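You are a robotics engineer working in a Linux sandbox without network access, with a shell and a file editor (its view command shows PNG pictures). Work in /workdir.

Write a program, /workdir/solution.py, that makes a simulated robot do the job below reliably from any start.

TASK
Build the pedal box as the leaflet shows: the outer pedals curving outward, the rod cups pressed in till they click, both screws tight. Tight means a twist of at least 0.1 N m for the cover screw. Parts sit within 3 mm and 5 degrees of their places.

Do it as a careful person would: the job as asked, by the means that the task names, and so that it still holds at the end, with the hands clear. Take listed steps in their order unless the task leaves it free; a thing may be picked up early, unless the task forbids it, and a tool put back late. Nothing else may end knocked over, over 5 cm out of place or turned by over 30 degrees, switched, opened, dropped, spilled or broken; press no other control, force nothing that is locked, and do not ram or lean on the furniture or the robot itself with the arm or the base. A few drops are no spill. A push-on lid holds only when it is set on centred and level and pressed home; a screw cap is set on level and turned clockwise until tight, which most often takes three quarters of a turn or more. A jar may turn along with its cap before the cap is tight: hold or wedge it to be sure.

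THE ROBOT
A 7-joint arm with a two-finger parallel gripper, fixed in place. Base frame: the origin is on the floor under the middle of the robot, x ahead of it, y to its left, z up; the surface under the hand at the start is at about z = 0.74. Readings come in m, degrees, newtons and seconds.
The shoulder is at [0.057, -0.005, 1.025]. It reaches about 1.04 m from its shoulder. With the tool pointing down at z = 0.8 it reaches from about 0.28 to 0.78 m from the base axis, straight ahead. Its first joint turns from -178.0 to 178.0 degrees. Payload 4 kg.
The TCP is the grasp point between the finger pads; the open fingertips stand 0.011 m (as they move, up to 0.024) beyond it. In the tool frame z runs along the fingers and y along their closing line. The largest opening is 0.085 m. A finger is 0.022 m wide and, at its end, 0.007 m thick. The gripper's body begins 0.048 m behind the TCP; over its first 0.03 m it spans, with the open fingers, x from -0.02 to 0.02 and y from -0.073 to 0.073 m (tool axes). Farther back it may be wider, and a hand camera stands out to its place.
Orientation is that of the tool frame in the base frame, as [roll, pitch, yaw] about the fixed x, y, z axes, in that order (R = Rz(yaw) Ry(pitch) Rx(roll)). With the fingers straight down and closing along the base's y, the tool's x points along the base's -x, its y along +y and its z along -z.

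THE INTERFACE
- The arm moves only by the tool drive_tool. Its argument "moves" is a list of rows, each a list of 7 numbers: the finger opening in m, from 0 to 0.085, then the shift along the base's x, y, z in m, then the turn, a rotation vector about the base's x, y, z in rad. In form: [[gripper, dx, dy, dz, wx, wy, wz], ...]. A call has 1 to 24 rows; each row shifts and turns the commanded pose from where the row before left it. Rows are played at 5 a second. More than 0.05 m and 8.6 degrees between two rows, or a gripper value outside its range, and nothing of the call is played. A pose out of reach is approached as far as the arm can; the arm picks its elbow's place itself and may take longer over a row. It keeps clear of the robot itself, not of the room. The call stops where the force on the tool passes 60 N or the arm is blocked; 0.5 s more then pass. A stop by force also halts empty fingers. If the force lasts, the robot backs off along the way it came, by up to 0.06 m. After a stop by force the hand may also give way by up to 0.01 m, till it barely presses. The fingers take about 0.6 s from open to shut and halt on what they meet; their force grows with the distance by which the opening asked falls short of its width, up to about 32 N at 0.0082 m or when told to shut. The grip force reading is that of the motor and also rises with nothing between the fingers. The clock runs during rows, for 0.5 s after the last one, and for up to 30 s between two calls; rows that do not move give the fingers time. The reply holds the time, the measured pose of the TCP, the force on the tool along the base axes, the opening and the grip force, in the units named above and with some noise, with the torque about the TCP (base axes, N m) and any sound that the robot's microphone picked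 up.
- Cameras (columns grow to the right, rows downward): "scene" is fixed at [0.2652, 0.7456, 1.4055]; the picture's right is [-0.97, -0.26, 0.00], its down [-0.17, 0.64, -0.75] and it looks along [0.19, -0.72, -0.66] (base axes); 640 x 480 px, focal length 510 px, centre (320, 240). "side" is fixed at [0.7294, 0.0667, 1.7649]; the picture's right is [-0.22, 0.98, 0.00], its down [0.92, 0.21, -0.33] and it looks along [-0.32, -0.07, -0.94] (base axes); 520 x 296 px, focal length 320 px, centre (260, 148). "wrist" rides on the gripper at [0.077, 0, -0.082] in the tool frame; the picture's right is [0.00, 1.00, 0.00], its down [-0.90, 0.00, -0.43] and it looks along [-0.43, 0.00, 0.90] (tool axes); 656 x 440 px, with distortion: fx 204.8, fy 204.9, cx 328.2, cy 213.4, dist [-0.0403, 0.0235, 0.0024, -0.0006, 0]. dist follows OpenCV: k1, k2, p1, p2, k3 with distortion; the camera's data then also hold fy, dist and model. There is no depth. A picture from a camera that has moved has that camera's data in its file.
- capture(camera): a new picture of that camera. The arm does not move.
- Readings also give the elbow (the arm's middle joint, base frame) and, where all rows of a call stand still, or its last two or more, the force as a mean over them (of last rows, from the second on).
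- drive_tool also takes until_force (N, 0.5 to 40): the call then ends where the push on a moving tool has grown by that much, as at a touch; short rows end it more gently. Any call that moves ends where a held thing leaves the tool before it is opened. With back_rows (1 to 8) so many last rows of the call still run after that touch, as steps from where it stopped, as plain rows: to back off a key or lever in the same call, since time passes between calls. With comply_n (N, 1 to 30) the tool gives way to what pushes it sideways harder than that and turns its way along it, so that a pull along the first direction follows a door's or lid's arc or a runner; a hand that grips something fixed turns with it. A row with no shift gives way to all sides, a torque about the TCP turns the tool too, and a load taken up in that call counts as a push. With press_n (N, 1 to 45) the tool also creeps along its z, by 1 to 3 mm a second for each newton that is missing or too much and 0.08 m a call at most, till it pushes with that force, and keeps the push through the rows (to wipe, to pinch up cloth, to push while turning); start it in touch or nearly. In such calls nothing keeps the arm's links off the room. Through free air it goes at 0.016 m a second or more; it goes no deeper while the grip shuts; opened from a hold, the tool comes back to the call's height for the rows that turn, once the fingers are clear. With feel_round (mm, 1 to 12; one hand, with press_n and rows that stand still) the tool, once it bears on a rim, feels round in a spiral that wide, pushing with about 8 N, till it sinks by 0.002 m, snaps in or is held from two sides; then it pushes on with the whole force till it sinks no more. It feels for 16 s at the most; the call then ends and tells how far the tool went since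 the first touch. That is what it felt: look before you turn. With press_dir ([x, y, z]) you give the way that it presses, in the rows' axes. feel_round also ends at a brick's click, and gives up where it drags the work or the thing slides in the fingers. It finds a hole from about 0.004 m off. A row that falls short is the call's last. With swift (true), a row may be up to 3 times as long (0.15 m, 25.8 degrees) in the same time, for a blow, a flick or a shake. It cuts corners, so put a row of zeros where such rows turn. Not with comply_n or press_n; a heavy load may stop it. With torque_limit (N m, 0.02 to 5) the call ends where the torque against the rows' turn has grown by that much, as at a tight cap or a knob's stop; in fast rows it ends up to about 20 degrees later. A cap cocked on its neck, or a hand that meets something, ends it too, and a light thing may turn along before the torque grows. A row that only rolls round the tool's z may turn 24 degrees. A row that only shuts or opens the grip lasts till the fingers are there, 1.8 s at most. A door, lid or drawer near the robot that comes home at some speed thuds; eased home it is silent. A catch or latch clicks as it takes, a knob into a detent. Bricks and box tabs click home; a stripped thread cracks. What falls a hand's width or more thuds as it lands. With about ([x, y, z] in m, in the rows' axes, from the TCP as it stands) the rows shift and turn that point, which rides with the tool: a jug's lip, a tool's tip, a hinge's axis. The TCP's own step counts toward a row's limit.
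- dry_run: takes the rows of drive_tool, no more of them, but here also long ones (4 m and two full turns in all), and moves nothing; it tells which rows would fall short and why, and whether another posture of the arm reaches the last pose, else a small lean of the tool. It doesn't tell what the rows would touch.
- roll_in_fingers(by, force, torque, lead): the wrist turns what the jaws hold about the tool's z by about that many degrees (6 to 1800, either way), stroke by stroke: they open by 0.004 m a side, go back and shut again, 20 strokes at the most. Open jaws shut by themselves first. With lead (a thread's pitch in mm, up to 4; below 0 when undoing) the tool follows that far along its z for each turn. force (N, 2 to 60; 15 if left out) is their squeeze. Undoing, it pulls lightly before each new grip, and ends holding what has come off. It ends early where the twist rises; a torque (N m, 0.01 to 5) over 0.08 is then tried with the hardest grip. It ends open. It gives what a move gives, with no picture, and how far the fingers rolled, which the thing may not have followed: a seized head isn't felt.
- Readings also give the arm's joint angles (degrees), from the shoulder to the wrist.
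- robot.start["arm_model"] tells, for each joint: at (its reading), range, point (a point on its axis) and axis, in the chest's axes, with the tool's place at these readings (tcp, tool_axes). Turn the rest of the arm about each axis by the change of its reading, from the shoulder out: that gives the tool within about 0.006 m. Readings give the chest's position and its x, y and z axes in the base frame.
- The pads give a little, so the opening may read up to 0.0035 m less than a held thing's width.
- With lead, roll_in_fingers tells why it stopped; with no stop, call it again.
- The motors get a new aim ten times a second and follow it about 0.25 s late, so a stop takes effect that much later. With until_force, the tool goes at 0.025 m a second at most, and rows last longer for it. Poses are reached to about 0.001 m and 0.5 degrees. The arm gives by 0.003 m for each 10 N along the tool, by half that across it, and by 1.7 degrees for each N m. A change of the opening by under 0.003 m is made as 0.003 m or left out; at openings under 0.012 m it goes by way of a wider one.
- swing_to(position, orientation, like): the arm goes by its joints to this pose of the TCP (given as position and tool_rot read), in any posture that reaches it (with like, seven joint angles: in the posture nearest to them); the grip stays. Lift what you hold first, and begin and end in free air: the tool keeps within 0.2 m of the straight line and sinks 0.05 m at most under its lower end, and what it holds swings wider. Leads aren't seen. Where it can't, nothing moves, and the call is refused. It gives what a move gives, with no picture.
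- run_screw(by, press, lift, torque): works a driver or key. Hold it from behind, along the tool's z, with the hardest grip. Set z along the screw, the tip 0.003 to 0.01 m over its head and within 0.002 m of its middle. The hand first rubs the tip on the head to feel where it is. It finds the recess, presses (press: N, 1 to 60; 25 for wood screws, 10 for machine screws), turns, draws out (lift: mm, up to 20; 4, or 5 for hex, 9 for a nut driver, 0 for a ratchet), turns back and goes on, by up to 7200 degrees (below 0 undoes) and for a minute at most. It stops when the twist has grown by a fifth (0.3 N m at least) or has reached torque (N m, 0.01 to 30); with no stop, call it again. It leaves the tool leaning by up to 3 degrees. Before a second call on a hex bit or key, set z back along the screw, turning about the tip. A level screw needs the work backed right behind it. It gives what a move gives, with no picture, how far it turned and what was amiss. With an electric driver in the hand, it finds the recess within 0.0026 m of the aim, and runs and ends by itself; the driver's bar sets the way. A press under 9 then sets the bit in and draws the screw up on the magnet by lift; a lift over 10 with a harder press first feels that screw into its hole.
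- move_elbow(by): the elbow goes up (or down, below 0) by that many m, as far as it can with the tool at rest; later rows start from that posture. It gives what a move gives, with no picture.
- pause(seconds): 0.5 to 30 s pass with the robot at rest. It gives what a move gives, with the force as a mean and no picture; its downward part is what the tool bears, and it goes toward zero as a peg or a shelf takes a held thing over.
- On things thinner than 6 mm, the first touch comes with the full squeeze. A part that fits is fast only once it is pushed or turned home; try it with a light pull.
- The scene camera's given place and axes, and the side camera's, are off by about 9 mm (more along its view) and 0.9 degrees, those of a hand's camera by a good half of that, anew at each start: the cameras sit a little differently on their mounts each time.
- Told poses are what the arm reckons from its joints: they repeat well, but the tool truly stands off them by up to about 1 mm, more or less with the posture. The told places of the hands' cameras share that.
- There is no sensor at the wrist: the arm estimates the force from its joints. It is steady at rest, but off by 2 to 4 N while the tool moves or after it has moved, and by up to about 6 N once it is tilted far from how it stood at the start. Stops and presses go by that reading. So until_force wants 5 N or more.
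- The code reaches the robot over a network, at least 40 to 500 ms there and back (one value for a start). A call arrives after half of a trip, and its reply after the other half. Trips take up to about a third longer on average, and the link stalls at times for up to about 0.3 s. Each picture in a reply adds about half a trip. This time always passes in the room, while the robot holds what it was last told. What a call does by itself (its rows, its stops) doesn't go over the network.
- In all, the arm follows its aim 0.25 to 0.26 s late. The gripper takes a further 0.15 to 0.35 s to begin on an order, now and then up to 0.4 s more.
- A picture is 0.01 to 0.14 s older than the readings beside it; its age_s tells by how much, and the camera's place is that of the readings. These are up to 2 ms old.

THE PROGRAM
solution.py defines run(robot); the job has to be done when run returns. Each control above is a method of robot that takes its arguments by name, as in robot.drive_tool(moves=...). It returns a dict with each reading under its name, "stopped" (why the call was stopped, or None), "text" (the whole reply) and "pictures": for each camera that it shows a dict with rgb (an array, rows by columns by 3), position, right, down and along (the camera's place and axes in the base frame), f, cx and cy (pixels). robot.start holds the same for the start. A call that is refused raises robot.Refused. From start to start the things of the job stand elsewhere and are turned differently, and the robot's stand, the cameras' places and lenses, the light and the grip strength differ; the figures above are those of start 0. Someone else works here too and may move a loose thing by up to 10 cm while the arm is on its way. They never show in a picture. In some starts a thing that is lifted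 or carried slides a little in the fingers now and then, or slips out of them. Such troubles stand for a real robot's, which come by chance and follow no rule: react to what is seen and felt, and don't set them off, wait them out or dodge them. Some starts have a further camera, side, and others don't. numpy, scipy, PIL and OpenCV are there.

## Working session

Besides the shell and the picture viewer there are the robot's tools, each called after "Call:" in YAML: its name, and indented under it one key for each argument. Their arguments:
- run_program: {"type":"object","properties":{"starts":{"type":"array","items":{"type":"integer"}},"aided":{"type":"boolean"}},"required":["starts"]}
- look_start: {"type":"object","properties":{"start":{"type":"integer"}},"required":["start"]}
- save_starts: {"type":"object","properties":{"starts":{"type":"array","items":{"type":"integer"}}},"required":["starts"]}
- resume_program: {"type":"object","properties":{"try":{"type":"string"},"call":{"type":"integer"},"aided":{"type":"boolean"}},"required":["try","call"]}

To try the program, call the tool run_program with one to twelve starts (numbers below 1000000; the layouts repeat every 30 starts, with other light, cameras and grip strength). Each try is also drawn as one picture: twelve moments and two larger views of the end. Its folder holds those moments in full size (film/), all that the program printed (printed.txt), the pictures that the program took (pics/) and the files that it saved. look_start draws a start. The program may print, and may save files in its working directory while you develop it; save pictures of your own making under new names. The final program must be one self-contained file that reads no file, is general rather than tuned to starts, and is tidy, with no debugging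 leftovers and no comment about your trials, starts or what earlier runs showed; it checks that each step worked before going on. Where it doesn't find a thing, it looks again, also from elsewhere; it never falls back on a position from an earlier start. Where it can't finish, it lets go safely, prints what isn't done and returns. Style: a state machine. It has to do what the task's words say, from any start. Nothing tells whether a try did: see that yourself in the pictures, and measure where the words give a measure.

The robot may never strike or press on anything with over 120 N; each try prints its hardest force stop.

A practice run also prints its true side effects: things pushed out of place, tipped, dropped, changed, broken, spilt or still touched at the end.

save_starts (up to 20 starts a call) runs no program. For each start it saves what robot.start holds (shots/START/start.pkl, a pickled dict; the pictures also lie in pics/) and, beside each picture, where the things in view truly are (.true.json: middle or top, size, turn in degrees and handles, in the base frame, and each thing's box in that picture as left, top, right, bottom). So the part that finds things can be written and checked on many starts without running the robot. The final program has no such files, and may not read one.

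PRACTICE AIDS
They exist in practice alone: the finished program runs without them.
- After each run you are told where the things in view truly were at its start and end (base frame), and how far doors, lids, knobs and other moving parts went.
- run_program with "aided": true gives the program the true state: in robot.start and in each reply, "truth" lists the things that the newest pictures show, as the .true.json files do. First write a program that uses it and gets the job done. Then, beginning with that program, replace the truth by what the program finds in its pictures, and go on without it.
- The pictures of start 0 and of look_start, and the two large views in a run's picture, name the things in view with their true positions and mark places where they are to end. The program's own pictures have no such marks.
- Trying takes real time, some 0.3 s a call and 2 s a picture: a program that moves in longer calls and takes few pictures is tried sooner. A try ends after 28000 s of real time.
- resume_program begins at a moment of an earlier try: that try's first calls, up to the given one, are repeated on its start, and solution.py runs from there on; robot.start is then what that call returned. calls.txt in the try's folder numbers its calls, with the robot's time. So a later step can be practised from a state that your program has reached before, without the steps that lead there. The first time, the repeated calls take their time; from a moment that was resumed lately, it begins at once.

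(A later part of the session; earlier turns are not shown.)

Call:
run_program:
  starts: [14,17,22,23,24,25,26,27,28,29]
  aided: true

```text
start 14: the program ran to its end; ended at 2036 s after 1002 calls; force stops 0; side effects: none; picture: runs/032_start14/film.png
truly, at the start (base frame, m): pedal box middle [0.529, 0.081, 0.772], turned 23.0 degrees; felt buffer middle [0.766, -0.033, 0.749], turned 11.0 degrees; soft pedal middle [0.522, 0.472, 0.748], turned -95.0 degrees; felt buffer middle [0.763, -0.101, 0.749], turned -53.0 degrees; sostenuto pedal middle [0.531, 0.294, 0.747], turned -87.0 degrees; felt buffer middle [0.714, -0.134, 0.749], turned 2.0 degrees; sustain pedal middle [0.543, 0.383, 0.748], turned -87.0 degrees; pedal box cover middle [0.532, -0.105, 0.768], turned 0.0 degrees; rod cup middle [0.607, 0.463, 0.763], turned -32.0 degrees; rod cup middle [0.621, 0.236, 0.749], turned 145.0 degrees; rod cup middle [0.441, 0.237, 0.749], turned -105.0 degrees; cover screw middle [0.581, 0.235, 0.744], turned -102.0 degrees; cover screw middle [0.779, 0.098, 0.744], turned -71.0 degrees; hammer head middle [0.482, 0.589, 0.778], turned -180.0 degrees
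truly, at the end (base frame, m): pedal box middle [0.529, 0.081, 0.772], turned 23.0 degrees; felt buffer middle [0.612, 0.066, 0.759], turned 94.0 degrees; soft pedal middle [0.479, 0.004, 0.775], turned 22.0 degrees; felt buffer middle [0.547, 0.04, 0.759], turned 31.0 degrees; sostenuto pedal middle [0.55, 0.034, 0.775], turned 22.0 degrees; felt buffer middle [0.483, 0.012, 0.759], turned 100.0 degrees; sustain pedal middle [0.618, 0.063, 0.775], turned 23.0 degrees; pedal box cover middle [0.537, 0.062, 0.824], turned 23.0 degrees; rod cup middle [0.443, 0.105, 0.786], turned 53.0 degrees; rod cup middle [0.572, 0.159, 0.786], turned 90.0 degrees; rod cup middle [0.509, 0.133, 0.786], turned 105.0 degrees; cover screw middle [0.644, 0.107, 0.803], turned 45.0 degrees; cover screw middle [0.43, 0.017, 0.803], turned 96.0 degrees; cross screwdriver middle [0.763, 0.362, 0.755], turned 81.0 degrees; parts block middle [0.708, 0.13, 0.751], turned -90.0 degrees; leaflet middle [0.912, 0.168, 0.873], turned -90.0 degrees
fit_cup: the fingers did not close on the rod cup
The pedal box is built.

start 17: the program ran to its end; ended at 1775 s after 982 calls; force stops 0; side effects: none; picture: runs/032_start17/film.png
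truly, at the start (base frame, m): pedal box middle [0.514, 0.255, 0.772], turned 180.0 degrees; felt buffer middle [0.768, 0.181, 0.749], turned 59.0 degrees; soft pedal middle [0.538, 0.563, 0.748], turned -83.0 degrees; felt buffer middle [0.774, -0.025, 0.749], turned -49.0 degrees; sostenuto pedal middle [0.491, 0.377, 0.747], turned -91.0 degrees; felt buffer middle [0.648, 0.133, 0.749], turned -134.0 degrees; sustain pedal middle [0.519, 0.461, 0.748], turned -90.0 degrees; pedal box cover middle [0.579, -0.003, 0.768], turned -176.0 degrees; rod cup middle [0.581, 0.446, 0.751], turned -77.0 degrees; rod cup middle [0.475, 0.34, 0.753], turned -161.0 degrees; rod cup middle [0.582, 0.135, 0.749], turned 90.0 degrees; cover screw middle [0.542, 0.135, 0.744], turned -14.0 degrees; cover screw middle [0.635, 0.399, 0.744], turned 152.0 degrees
truly, at the end (base frame, m): pedal box middle [0.514, 0.255, 0.772], turned 180.0 degrees; felt buffer middle [0.445, 0.3, 0.759], turned -16.0 degrees; soft pedal middle [0.59, 0.306, 0.775], turned 180.0 degrees; felt buffer middle [0.514, 0.3, 0.759], turned -95.0 degrees; sostenuto pedal middle [0.515, 0.306, 0.775], turned 180.0 degrees; felt buffer middle [0.584, 0.3, 0.759], turned 166.0 degrees; sustain pedal middle [0.44, 0.307, 0.775], turned 180.0 degrees; pedal box cover middle [0.514, 0.275, 0.824], turned 180.0 degrees; rod cup middle [0.444, 0.2, 0.786], turned -103.0 degrees; rod cup middle [0.584, 0.199, 0.786], turned 138.0 degrees; rod cup middle [0.514, 0.199, 0.786], turned -97.0 degrees; cover screw middle [0.398, 0.276, 0.803], turned -58.0 degrees; cross screwdriver middle [0.701, 0.482, 0.755], turned 93.0 degrees; parts block middle [0.708, 0.23, 0.751], turned -90.0 degrees; hammer head middle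 [0.658, 0.689, 0.778], turned -180.0 degrees; leaflet middle [0.919, 0.23, 0.873], turned -92.0 degrees
The pedal box is built.

start 22: the program ran to its end; ended at 2057 s after 1133 calls; force stops 0; side effects: none; picture: runs/032_start22/film.png
truly, at the start (base frame, m): pedal box middle [0.635, 0.08, 0.772], turned -90.0 degrees; felt buffer middle [0.852, -0.114, 0.749], turned -77.0 degrees; soft pedal middle [0.596, 0.399, 0.748], turned -98.0 degrees; felt buffer middle [0.62, -0.301, 0.749], turned 149.0 degrees; sostenuto pedal middle [0.591, 0.252, 0.747], turned -90.0 degrees; felt buffer middle [0.845, -0.186, 0.749], turned 63.0 degrees; sustain pedal middle [0.565, 0.338, 0.748], turned -98.0 degrees; pedal box cover middle [0.659, -0.154, 0.768], turned -3.0 degrees; rod cup middle [0.723, 0.139, 0.749], turned -5.0 degrees; rod cup middle [0.686, 0.353, 0.75], turned -54.0 degrees; rod cup middle [0.601, 0.368, 0.749], turned 1.0 degrees; cover screw middle [0.479, -0.1, 0.744], turned -174.0 degrees; cover screw middle [0.47, 0.12, 0.744], turned 167.0 degrees; parts block middle [0.758, 0.08, 0.751], turned -90.0 degrees
truly, at the end (base frame, m): pedal box middle [0.635, 0.08, 0.772], turned -90.0 degrees; felt buffer middle [0.59, 0.08, 0.759], turned -57.0 degrees; soft pedal middle [0.584, 0.155, 0.775], turned -89.0 degrees; felt buffer middle [0.59, 0.15, 0.759], turned -46.0 degrees; sostenuto pedal middle [0.584, 0.081, 0.775], turned -90.0 degrees; felt buffer middle [0.59, 0.01, 0.759], turned -17.0 degrees; sustain pedal middle [0.584, 0.005, 0.775], turned -91.0 degrees; pedal box cover middle [0.615, 0.08, 0.824], turned 90.0 degrees; rod cup middle [0.691, 0.151, 0.786], turned -169.0 degrees; rod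 cup middle [0.691, 0.009, 0.786], turned -100.0 degrees; rod cup middle [0.691, 0.081, 0.786], turned -170.0 degrees; cover screw middle [0.615, 0.196, 0.803], turned -82.0 degrees; cross screwdriver middle [0.77, 0.313, 0.755], turned 90.0 degrees; leaflet middle [0.945, 0.181, 0.873], turned -101.0 degrees; parts block middle [0.758, 0.08, 0.751], turned -90.0 degrees; hammer head middle [0.708, 0.539, 0.778], turned -180.0 degrees
fit_felt: the fingers did not close on the felt
The pedal box is built.

start 23: the program ran to its end; ended at 1948 s after 1026 calls; force stops 0; side effects: none; picture: runs/032_start23/film.png
truly, at the start (base frame, m): pedal box middle [0.536, 0.175, 0.772], turned -91.0 degrees; felt buffer middle [0.806, -0.019, 0.749], turned 102.0 degrees; soft pedal middle [0.453, 0.509, 0.748], turned -109.0 degrees; felt buffer middle [0.488, 0.002, 0.749], turned 78.0 degrees; sostenuto pedal middle [0.491, 0.352, 0.747], turned -90.0 degrees; felt buffer middle [0.713, -0.129, 0.749], turned 49.0 degrees; sustain pedal middle [0.469, 0.411, 0.748], turned -90.0 degrees; pedal box cover middle [0.381, 0.085, 0.768], turned -89.0 degrees; rod cup middle [0.616, -0.038, 0.749], turned -154.0 degrees; rod cup middle [0.718, 0.306, 0.749], turned 29.0 degrees; rod cup middle [0.43, 0.492, 0.753], turned -135.0 degrees; cover screw middle [0.418, -0.123, 0.744], turned 176.0 degrees; cover screw middle [0.566, -0.069, 0.744], turned -137.0 degrees; hammer head middle [0.432, 0.638, 0.778], turned -180.0 degrees; parts block middle [0.658, 0.18, 0.751], turned -90.0 degrees; hammer head middle [0.476, 0.638, 0.778], turned -180.0 degrees
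truly, at the end (base frame, m): pedal box middle [0.536, 0.175, 0.772], turned -91.0 degrees; felt buffer middle [0.489, 0.106, 0.759], turned -137.0 degrees; soft pedal middle [0.487, 0.252, 0.775], turned -92.0 degrees; sostenuto pedal middle [0.485, 0.177, 0.775], turned -92.0 degrees; felt buffer middle [0.491, 0.177, 0.759], turned 130.0 degrees; sustain pedal middle [0.483, 0.102, 0.775], turned -91.0 degrees; pedal box cover middle [0.516, 0.176, 0.824], turned -91.0 degrees; rod cup middle [0.594, 0.244, 0.786], turned -39.0 degrees; rod cup middle [0.592, 0.174, 0.786], turned -54.0 degrees; rod cup middle [0.59, 0.104, 0.786], turned -2.0 degrees; cover screw middle [0.513, 0.06, 0.803], turned -17.0 degrees; cover screw middle [0.519, 0.292, 0.803], turned -94.0 degrees; cross screwdriver middle [0.666, 0.442, 0.755], turned 98.0 degrees; parts block middle [0.658, 0.18, 0.751], turned -90.0 degrees; leaflet middle [0.873, 0.239, 0.873], turned -90.0 degrees; hammer head middle [0.608, 0.638, 0.778], turned -180.0 degrees
fit_felt: the felt has slipped out of the fingers
The pedal box is built.

start 24: the program ran to its end; ended at 1693 s after 950 calls; force stops 0; side effects: none; picture: runs/032_start24/film.png
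truly, at the start (base frame, m): pedal box middle [0.585, 0.024, 0.772], turned -90.0 degrees; felt buffer middle [0.815, -0.31, 0.749], turned 104.0 degrees; soft pedal middle [0.533, 0.386, 0.748], turned -88.0 degrees; felt buffer middle [0.699, -0.166, 0.749], turned -40.0 degrees; sostenuto pedal middle [0.555, 0.196, 0.747], turned -88.0 degrees; felt buffer middle [0.529, -0.327, 0.749], turned 24.0 degrees; sustain pedal middle [0.514, 0.291, 0.748], turned -92.0 degrees; pedal box cover middle [0.532, -0.205, 0.768], turned 0.0 degrees; rod cup middle [0.467, -0.01, 0.749], turned 156.0 degrees; rod cup middle [0.681, 0.244, 0.749], turned 17.0 degrees; rod cup middle [0.746, 0.095, 0.749], turned -101.0 degrees; cover screw middle [0.765, -0.223, 0.744], turned -157.0 degrees; cover screw middle [0.753, -0.155, 0.744], turned -2.0 degrees; hammer head middle [0.482, 0.489, 0.778], turned -180.0 degrees; hammer head middle [0.526, 0.489, 0.778], turned -180.0 degrees; cross screwdriver middle [0.722, 0.288, 0.755], turned 87.0 degrees
truly, at the end (base frame, m): pedal box middle [0.585, 0.024, 0.772], turned -90.0 degrees; felt buffer middle [0.539, -0.046, 0.759], turned 65.0 degrees; soft pedal middle [0.534, 0.099, 0.775], turned -90.0 degrees; felt buffer middle [0.539, 0.094, 0.759], turned 21.0 degrees; sostenuto pedal middle [0.534, 0.025, 0.775], turned -91.0 degrees; felt buffer middle [0.539, 0.024, 0.759], turned 142.0 degrees; sustain pedal middle [0.533, -0.05, 0.775], turned -90.0 degrees; pedal box cover middle [0.565, 0.024, 0.824], turned 90.0 degrees; rod cup middle [0.64, -0.046, 0.786], turned -51.0 degrees; rod cup middle [0.641, 0.093, 0.786], turned -98.0 degrees; rod cup middle [0.641, 0.023, 0.786], turned -123.0 degrees; cover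 screw middle [0.564, -0.092, 0.803], turned -139.0 degrees; cover screw middle [0.565, 0.14, 0.803], turned -146.0 degrees; cross screwdriver middle [0.723, 0.288, 0.755], turned 87.0 degrees; parts block middle [0.708, 0.03, 0.751], turned -90.0 degrees; leaflet middle [0.905, 0.03, 0.873], turned -97.0 degrees
The pedal box is built.

start 25: the program ran to its end; ended at 1706 s after 975 calls; force stops 0; side effects: none; picture: runs/032_start25/film.png
truly, at the start (base frame, m): pedal box middle [0.424, 0.006, 0.772], turned 3.0 degrees; felt buffer middle [0.403, 0.141, 0.749], turned -94.0 degrees; soft pedal middle [0.45, 0.387, 0.748], turned -89.0 degrees; felt buffer middle [0.664, 0.103, 0.749], turned -67.0 degrees; sostenuto pedal middle [0.426, 0.243, 0.747], turned -93.0 degrees; felt buffer middle [0.684, -0.169, 0.749], turned -106.0 degrees; sustain pedal middle [0.409, 0.316, 0.748], turned -90.0 degrees; pedal box cover middle [0.444, -0.201, 0.768], turned 5.0 degrees; rod cup middle [0.528, 0.402, 0.753], turned 125.0 degrees; rod cup middle [0.488, 0.428, 0.749], turned -124.0 degrees; rod cup middle [0.419, 0.116, 0.749], turned -66.0 degrees; cover screw middle [0.49, 0.17, 0.744], turned 103.0 degrees; cover screw middle [0.446, 0.169, 0.744], turned -155.0 degrees; yellow plug middle [0.459, -0.379, 0.747], turned 0.0 degrees; red plug middle [0.42, -0.373, 0.747], turned 0.0 degrees; black plug middle [0.342, -0.361, 0.747], turned 0.0 degrees
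truly, at the end (base frame, m): pedal box middle [0.424, 0.006, 0.772], turned 2.0 degrees; felt buffer middle [0.425, -0.039, 0.759], turned -105.0 degrees; soft pedal middle [0.35, -0.048, 0.775], turned 2.0 degrees; felt buffer middle [0.355, -0.043, 0.759], turned -6.0 degrees; sostenuto pedal middle [0.425, -0.045, 0.775], turned 2.0 degrees; felt buffer middle [0.496, -0.036, 0.759], turned -43.0 degrees; sustain pedal middle [0.501, -0.042, 0.775], turned 2.0 degrees; pedal box cover middle [0.424, -0.014, 0.824], turned -178.0 degrees; rod cup middle [0.491, 0.065, 0.786], turned 77.0 degrees; rod cup middle [0.353, 0.059, 0.786], turned -56.0 degrees; rod cup middle [0.422, 0.062, 0.786], turned 73.0 degrees; cross screwdriver middle [0.632, 0.306, 0.755], turned 94.0 degrees; parts block middle [0.608, 0.08, 0.751], turned -90.0 degrees; leaflet middle [0.826, 0.072, 0.873], turned -92.0 degrees; hammer head middle [0.558, 0.539, 0.778], turned -180.0 degrees; hammer head middle [0.514, 0.539, 0.778], turned 180.0 degrees
The pedal box is built.

start 26: the program ran to its end; ended at 1954 s after 943 calls; force stops 0; side effects: none; picture: runs/032_start26/film.png
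truly, at the start (base frame, m): pedal box middle [0.588, 0.129, 0.772], turned 89.0 degrees; felt buffer middle [0.564, -0.199, 0.749], turned 81.0 degrees; soft pedal middle [0.496, 0.462, 0.748], turned -97.0 degrees; felt buffer middle [0.889, -0.075, 0.749], turned -41.0 degrees; sostenuto pedal middle [0.541, 0.302, 0.747], turned -90.0 degrees; felt buffer middle [0.779, 0.065, 0.749], turned -156.0 degrees; sustain pedal middle [0.519, 0.361, 0.748], turned -90.0 degrees; pedal box cover middle [0.547, -0.112, 0.768], turned -1.0 degrees; rod cup middle [0.475, 0.206, 0.749], turned 12.0 degrees; rod cup middle [0.721, -0.036, 0.749], turned 71.0 degrees; rod cup middle [0.439, 0.165, 0.749], turned 20.0 degrees; cover screw middle [0.478, 0.091, 0.744], turned 155.0 degrees; cover screw middle [0.522, -0.021, 0.744], turned 139.0 degrees; hammer head middle [0.482, 0.588, 0.778], turned -180.0 degrees; hammer head middle [0.526, 0.588, 0.778], turned -180.0 degrees; hammer head middle [0.57, 0.588, 0.778], turned 180.0 degrees
truly, at the end (base frame, m): pedal box middle [0.588, 0.13, 0.772], turned 89.0 degrees; felt buffer middle [0.632, 0.059, 0.759], turned -12.0 degrees; soft pedal middle [0.637, 0.054, 0.775], turned 89.0 degrees; felt buffer middle [0.634, 0.198, 0.759], turned -161.0 degrees; sostenuto pedal middle [0.639, 0.13, 0.775], turned 90.0 degrees; felt buffer middle [0.632, 0.129, 0.759], turned -20.0 degrees; sustain pedal middle [0.64, 0.205, 0.775], turned 89.0 degrees; pedal box cover middle [0.607, 0.13, 0.824], turned 89.0 degrees; rod cup middle [0.532, 0.13, 0.786], turned 114.0 degrees; rod cup middle [0.53, 0.061, 0.786], turned 129.0 degrees; rod cup middle [0.533, 0.201, 0.786], turned 136.0 degrees; cover screw middle [0.609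, 0.245, 0.803], turned -43.0 degrees; cross screwdriver middle [0.77, 0.34, 0.755], turned 85.0 degrees; leaflet middle [0.927, 0.19, 0.873], turned -89.0 degrees; parts block middle [0.708, 0.13, 0.751], turned -90.0 degrees; hammer head middle [0.658, 0.588, 0.778], turned -180.0 degrees
The pedal box is built.

start 27: the program ran to its end; ended at 1957 s after 1133 calls; force stops 0; side effects: none; picture: runs/032_start27/film.png
truly, at the start (base frame, m): pedal box middle [0.46, 0.221, 0.772], turned -39.0 degrees; felt buffer middle [0.715, 0.054, 0.749], turned 116.0 degrees; soft pedal middle [0.482, 0.555, 0.748], turned -83.0 degrees; felt buffer middle [0.767, 0.015, 0.749], turned -174.0 degrees; sostenuto pedal middle [0.491, 0.402, 0.747], turned -90.0 degrees; felt buffer middle [0.829, -0.014, 0.749], turned 145.0 degrees; sustain pedal middle [0.469, 0.461, 0.748], turned -90.0 degrees; pedal box cover middle [0.514, -0.019, 0.768], turned 2.0 degrees; rod cup middle [0.521, 0.547, 0.763], turned -171.0 degrees; rod cup middle [0.682, 0.106, 0.749], turned 93.0 degrees; rod cup middle [0.646, 0.079, 0.749], turned -62.0 degrees; cover screw middle [0.741, 0.399, 0.744], turned 5.0 degrees; cover screw middle [0.533, -0.152, 0.744], turned -149.0 degrees
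truly, at the end (base frame, m): pedal box middle [0.457, 0.217, 0.772], turned -36.0 degrees; felt buffer middle [0.431, 0.181, 0.759], turned 169.0 degrees; soft pedal middle [0.366, 0.22, 0.775], turned -36.0 degrees; felt buffer middle [0.374, 0.222, 0.759], turned -1.0 degrees; sostenuto pedal middle [0.427, 0.176, 0.775], turned -36.0 degrees; felt buffer middle [0.487, 0.14, 0.759], turned 150.0 degrees; sustain pedal middle [0.487, 0.132, 0.775], turned -36.0 degrees; pedal box cover middle [0.445, 0.201, 0.824], turned -36.0 degrees; rod cup middle [0.433, 0.304, 0.786], turned 85.0 degrees; rod cup middle [0.489, 0.263, 0.786], turned 90.0 degrees; rod cup middle [0.545, 0.222, 0.786], turned 121.0 degrees; cover screw middle [0.539, 0.133, 0.803], turned -134.0 degrees; cross screwdriver middle [0.659, 0.48, 0.755], turned 90.0 degrees; parts block middle [0.658, 0.23, 0.751], turned -90.0 degrees; leaflet middle [0.866, 0.264, 0.873], turned -89.0 degrees; hammer head middle [0.608, 0.689, 0.778], turned -180.0 degrees
fit_pedal: the cover has slipped out of the fingers
fit_cover: the arm was stopped on its way (the held thing left the tool; the commanded pose is now the measured one)
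The pedal box is built.

start 28: the program ran to its end; ended at 1904 s after 1103 calls; force stops 0; side effects: none; picture: runs/032_start28/film.png
truly, at the start (base frame, m): pedal box middle [0.611, 0.141, 0.772], turned -90.0 degrees; felt buffer middle [0.504, -0.212, 0.749], turned -2.0 degrees; soft pedal middle [0.592, 0.44, 0.748], turned -92.0 degrees; felt buffer middle [0.504, 0.002, 0.749], turned 126.0 degrees; sostenuto pedal middle [0.49, 0.195, 0.747], turned -3.0 degrees; felt buffer middle [0.824, 0.052, 0.749], turned 35.0 degrees; sustain pedal middle [0.569, 0.361, 0.748], turned -90.0 degrees; pedal box cover middle [0.603, -0.097, 0.768], turned -1.0 degrees; rod cup middle [0.556, 0.445, 0.763], turned 14.0 degrees; rod cup middle [0.53, 0.334, 0.749], turned -113.0 degrees; rod cup middle [0.818, -0.092, 0.749], turned 41.0 degrees; cover screw middle [0.82, 0.011, 0.744], turned 29.0 degrees; cover screw middle [0.709, 0.295, 0.744], turned -107.0 degrees; parts block middle [0.758, 0.13, 0.751], turned -90.0 degrees
truly, at the end (base frame, m): pedal box middle [0.611, 0.141, 0.772], turned -90.0 degrees; felt buffer middle [0.567, 0.14, 0.759], turned 88.0 degrees; soft pedal middle [0.56, 0.216, 0.775], turned -90.0 degrees; felt buffer middle [0.566, 0.211, 0.759], turned -101.0 degrees; sostenuto pedal middle [0.56, 0.14, 0.775], turned -90.0 degrees; felt buffer middle [0.567, 0.071, 0.759], turned 164.0 degrees; sustain pedal middle [0.561, 0.065, 0.775], turned -89.0 degrees; pedal box cover middle [0.591, 0.141, 0.824], turned 90.0 degrees; rod cup middle [0.667, 0.21, 0.786], turned 172.0 degrees; rod cup middle [0.667, 0.14, 0.786], turned -49.0 degrees; rod cup middle [0.668, 0.071, 0.786], turned -70.0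 degrees; cover screw middle [0.592, 0.025, 0.803], turned -136.0 degrees; cover screw middle [0.591, 0.257, 0.803], turned 42.0 degrees; cross screwdriver middle [0.789, 0.388, 0.755], turned 88.0 degrees; parts block middle [0.758, 0.13, 0.751], turned -90.0 degrees; leaflet middle [0.972, 0.189, 0.873], turned -89.0 degrees
fit_felt: the fingers did not close on the felt
fit_pedal: the sustain pedal is not where it was seen
The pedal box is built.

start 29: the program ran to its end; ended at 1598 s after 918 calls; force stops 0; side effects: none; picture: runs/032_start29/film.png
truly, at the start (base frame, m): pedal box middle [0.469, 0.066, 0.772], turned 98.0 degrees; felt buffer middle [0.609, 0.074, 0.749], turned -102.0 degrees; soft pedal middle [0.443, 0.402, 0.748], turned -87.0 degrees; felt buffer middle [0.728, 0.083, 0.749], turned 143.0 degrees; sostenuto pedal middle [0.482, 0.25, 0.747], turned -91.0 degrees; felt buffer middle [0.731, 0.007, 0.749], turned 44.0 degrees; sustain pedal middle [0.469, 0.311, 0.748], turned -90.0 degrees; pedal box cover middle [0.547, -0.152, 0.768], turned -1.0 degrees; rod cup middle [0.415, 0.339, 0.749], turned 110.0 degrees; rod cup middle [0.504, 0.318, 0.763], turned 35.0 degrees; rod cup middle [0.565, -0.238, 0.749], turned 55.0 degrees; cover screw middle [0.612, 0.016, 0.744], turned -82.0 degrees; cover screw middle [0.51, -0.262, 0.744], turned -96.0 degrees; parts block middle [0.658, 0.08, 0.751], turned -90.0 degrees; cross screwdriver middle [0.649, 0.324, 0.755], turned 93.0 degrees
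truly, at the end (base frame, m): pedal box middle [0.469, 0.065, 0.772], turned 98.0 degrees; felt buffer middle [0.514, 0.072, 0.759], turned -124.0 degrees; soft pedal middle [0.53, -0.001, 0.775], turned 98.0 degrees; felt buffer middle [0.504, 0.141, 0.759], turned -153.0 degrees; sostenuto pedal middle [0.52, 0.072, 0.775], turned 98.0 degrees; felt buffer middle [0.523, 0.003, 0.759], turned 7.0 degrees; sustain pedal middle [0.509, 0.147, 0.775], turned 98.0 degrees; pedal box cover middle [0.489, 0.068, 0.824], turned 98.0 degrees; rod cup middle [0.414, 0.057, 0.786], turned 83.0 degrees; rod cup middle [0.404, 0.128, 0.786], turned -2.0 degrees; rod cup middle [0.423, -0.011, 0.786], turned -122.0 degrees; cover screw middle [0.473, 0.183, 0.803], turned 176.0 degrees; cover screw middle [0.505, -0.047, 0.803], turned 31.0 degrees; cross screwdriver middle [0.648, 0.323, 0.755], turned 93.0 degrees; parts block middle [0.658, 0.08, 0.751], turned -90.0 degrees; leaflet middle [0.865, 0.156, 0.873], turned -92.0 degrees
The pedal box is built.
```

```bash
cd /workdir/dev; ls; wc -l m*.py; python fin.py '032*'
```

```text
a1.py
a2.py
ba0.py
base.py
c1.py
c2.py
dims.py
e1.py
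e10.py
e11.py
e12.py
e13.py
e14.py
e15.py
e16.py
e2.py
e3.py
e4.py
e5.py
e6.py
e7.py
e8.py
e9.py
ed.py
ex.py
fin.py
held.py
lib.py
m0_base.py
m1_cam.py
m2_shapes.py
m3_fit.py
m4_map.py
m5_world.py
m6_plan.py
m7_arm.py
m8_hand.py
m9_job.py
meas.py
mk.py
mkcal.py
mont.py
old_cal.py
rep.py
sim.py
slips.py
t.py
t2.py
t3.py
t4.py
t5.py
t6.py
t7.py
t8.py
t9.py
tcal.py
wrap.py
   158 m0_base.py
   123 m1_cam.py
   161 m2_shapes.py
   133 m3_fit.py
   193 m4_map.py
   300 m5_world.py
   272 m6_plan.py
   107 m7_arm.py
   391 m8_hand.py
   190 m9_job.py
    39 meas.py
    20 mk.py
     6 mkcal.py
    18 mont.py
  2111 total
start14 [-1,0,0]-1/0 [1,0,0]-1/0 [-1,0,0]+0/0 sight 2 twists 8 [[23, 0], [0, 32]] probes 23 cpu ['134']
start17 [0,1,0]+0/0 [-1,1,0]+0/0 [-1,0,0]+0/0 sight 3 twists 9 [[0, 52], [46, 0]] probes 27 cpu ['140']
start22 [1,0,0]+1/0 [-1,0,0]+0/0 [-1,0,0]-1/0 sight 3 twists 9 [[284], [103]] probes 29 cpu ['153']
start23 [-1,1,0]-1/0 [-1,0,0]-1/0 [-2,0,0]+0/0 sight 2 twists 9 [[37, 0], [359, 25]] probes 24 cpu ['144']
start24 [0,1,0]+0/0 [-1,1,0]-1/0 [-2,0,0]+0/0 sight 2 twists 10 [[0, 28], [24, 359]] probes 25 cpu ['132']
start25 [0,0,0]+0/0 [-1,0,0]+0/0 [0,1,0]+0/0 sight 3 twists 11 [[35, 0], [0, 21]] probes 25 cpu ['133']
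start26 [0,1,0]+0/0 [1,1,0]+1/0 [0,1,0]+0/0 sight 2 twists 8 [[40, 0], [0, 35]] probes 29 cpu ['122']
start27 [0,0,0]+0/0 [0,1,0]+0/0 [-1,0,0]+0/0 sight 2 twists 10 [[27, 0], [0, 44]] probes 26 cpu ['146']
start28 [0,1,0]+0/0 [1,1,0]+0/0 [0,2,0]+1/0 sight 2 twists 8 [[32, 0], [0, 35]] probes 28 cpu ['154']
start29 [2,0,0]+0/0 [0,0,0]+0/0 [0,0,0]+0/0 sight 2 twists 9 [[28, 0], [0, 24]] probes 23 cpu ['136']
```

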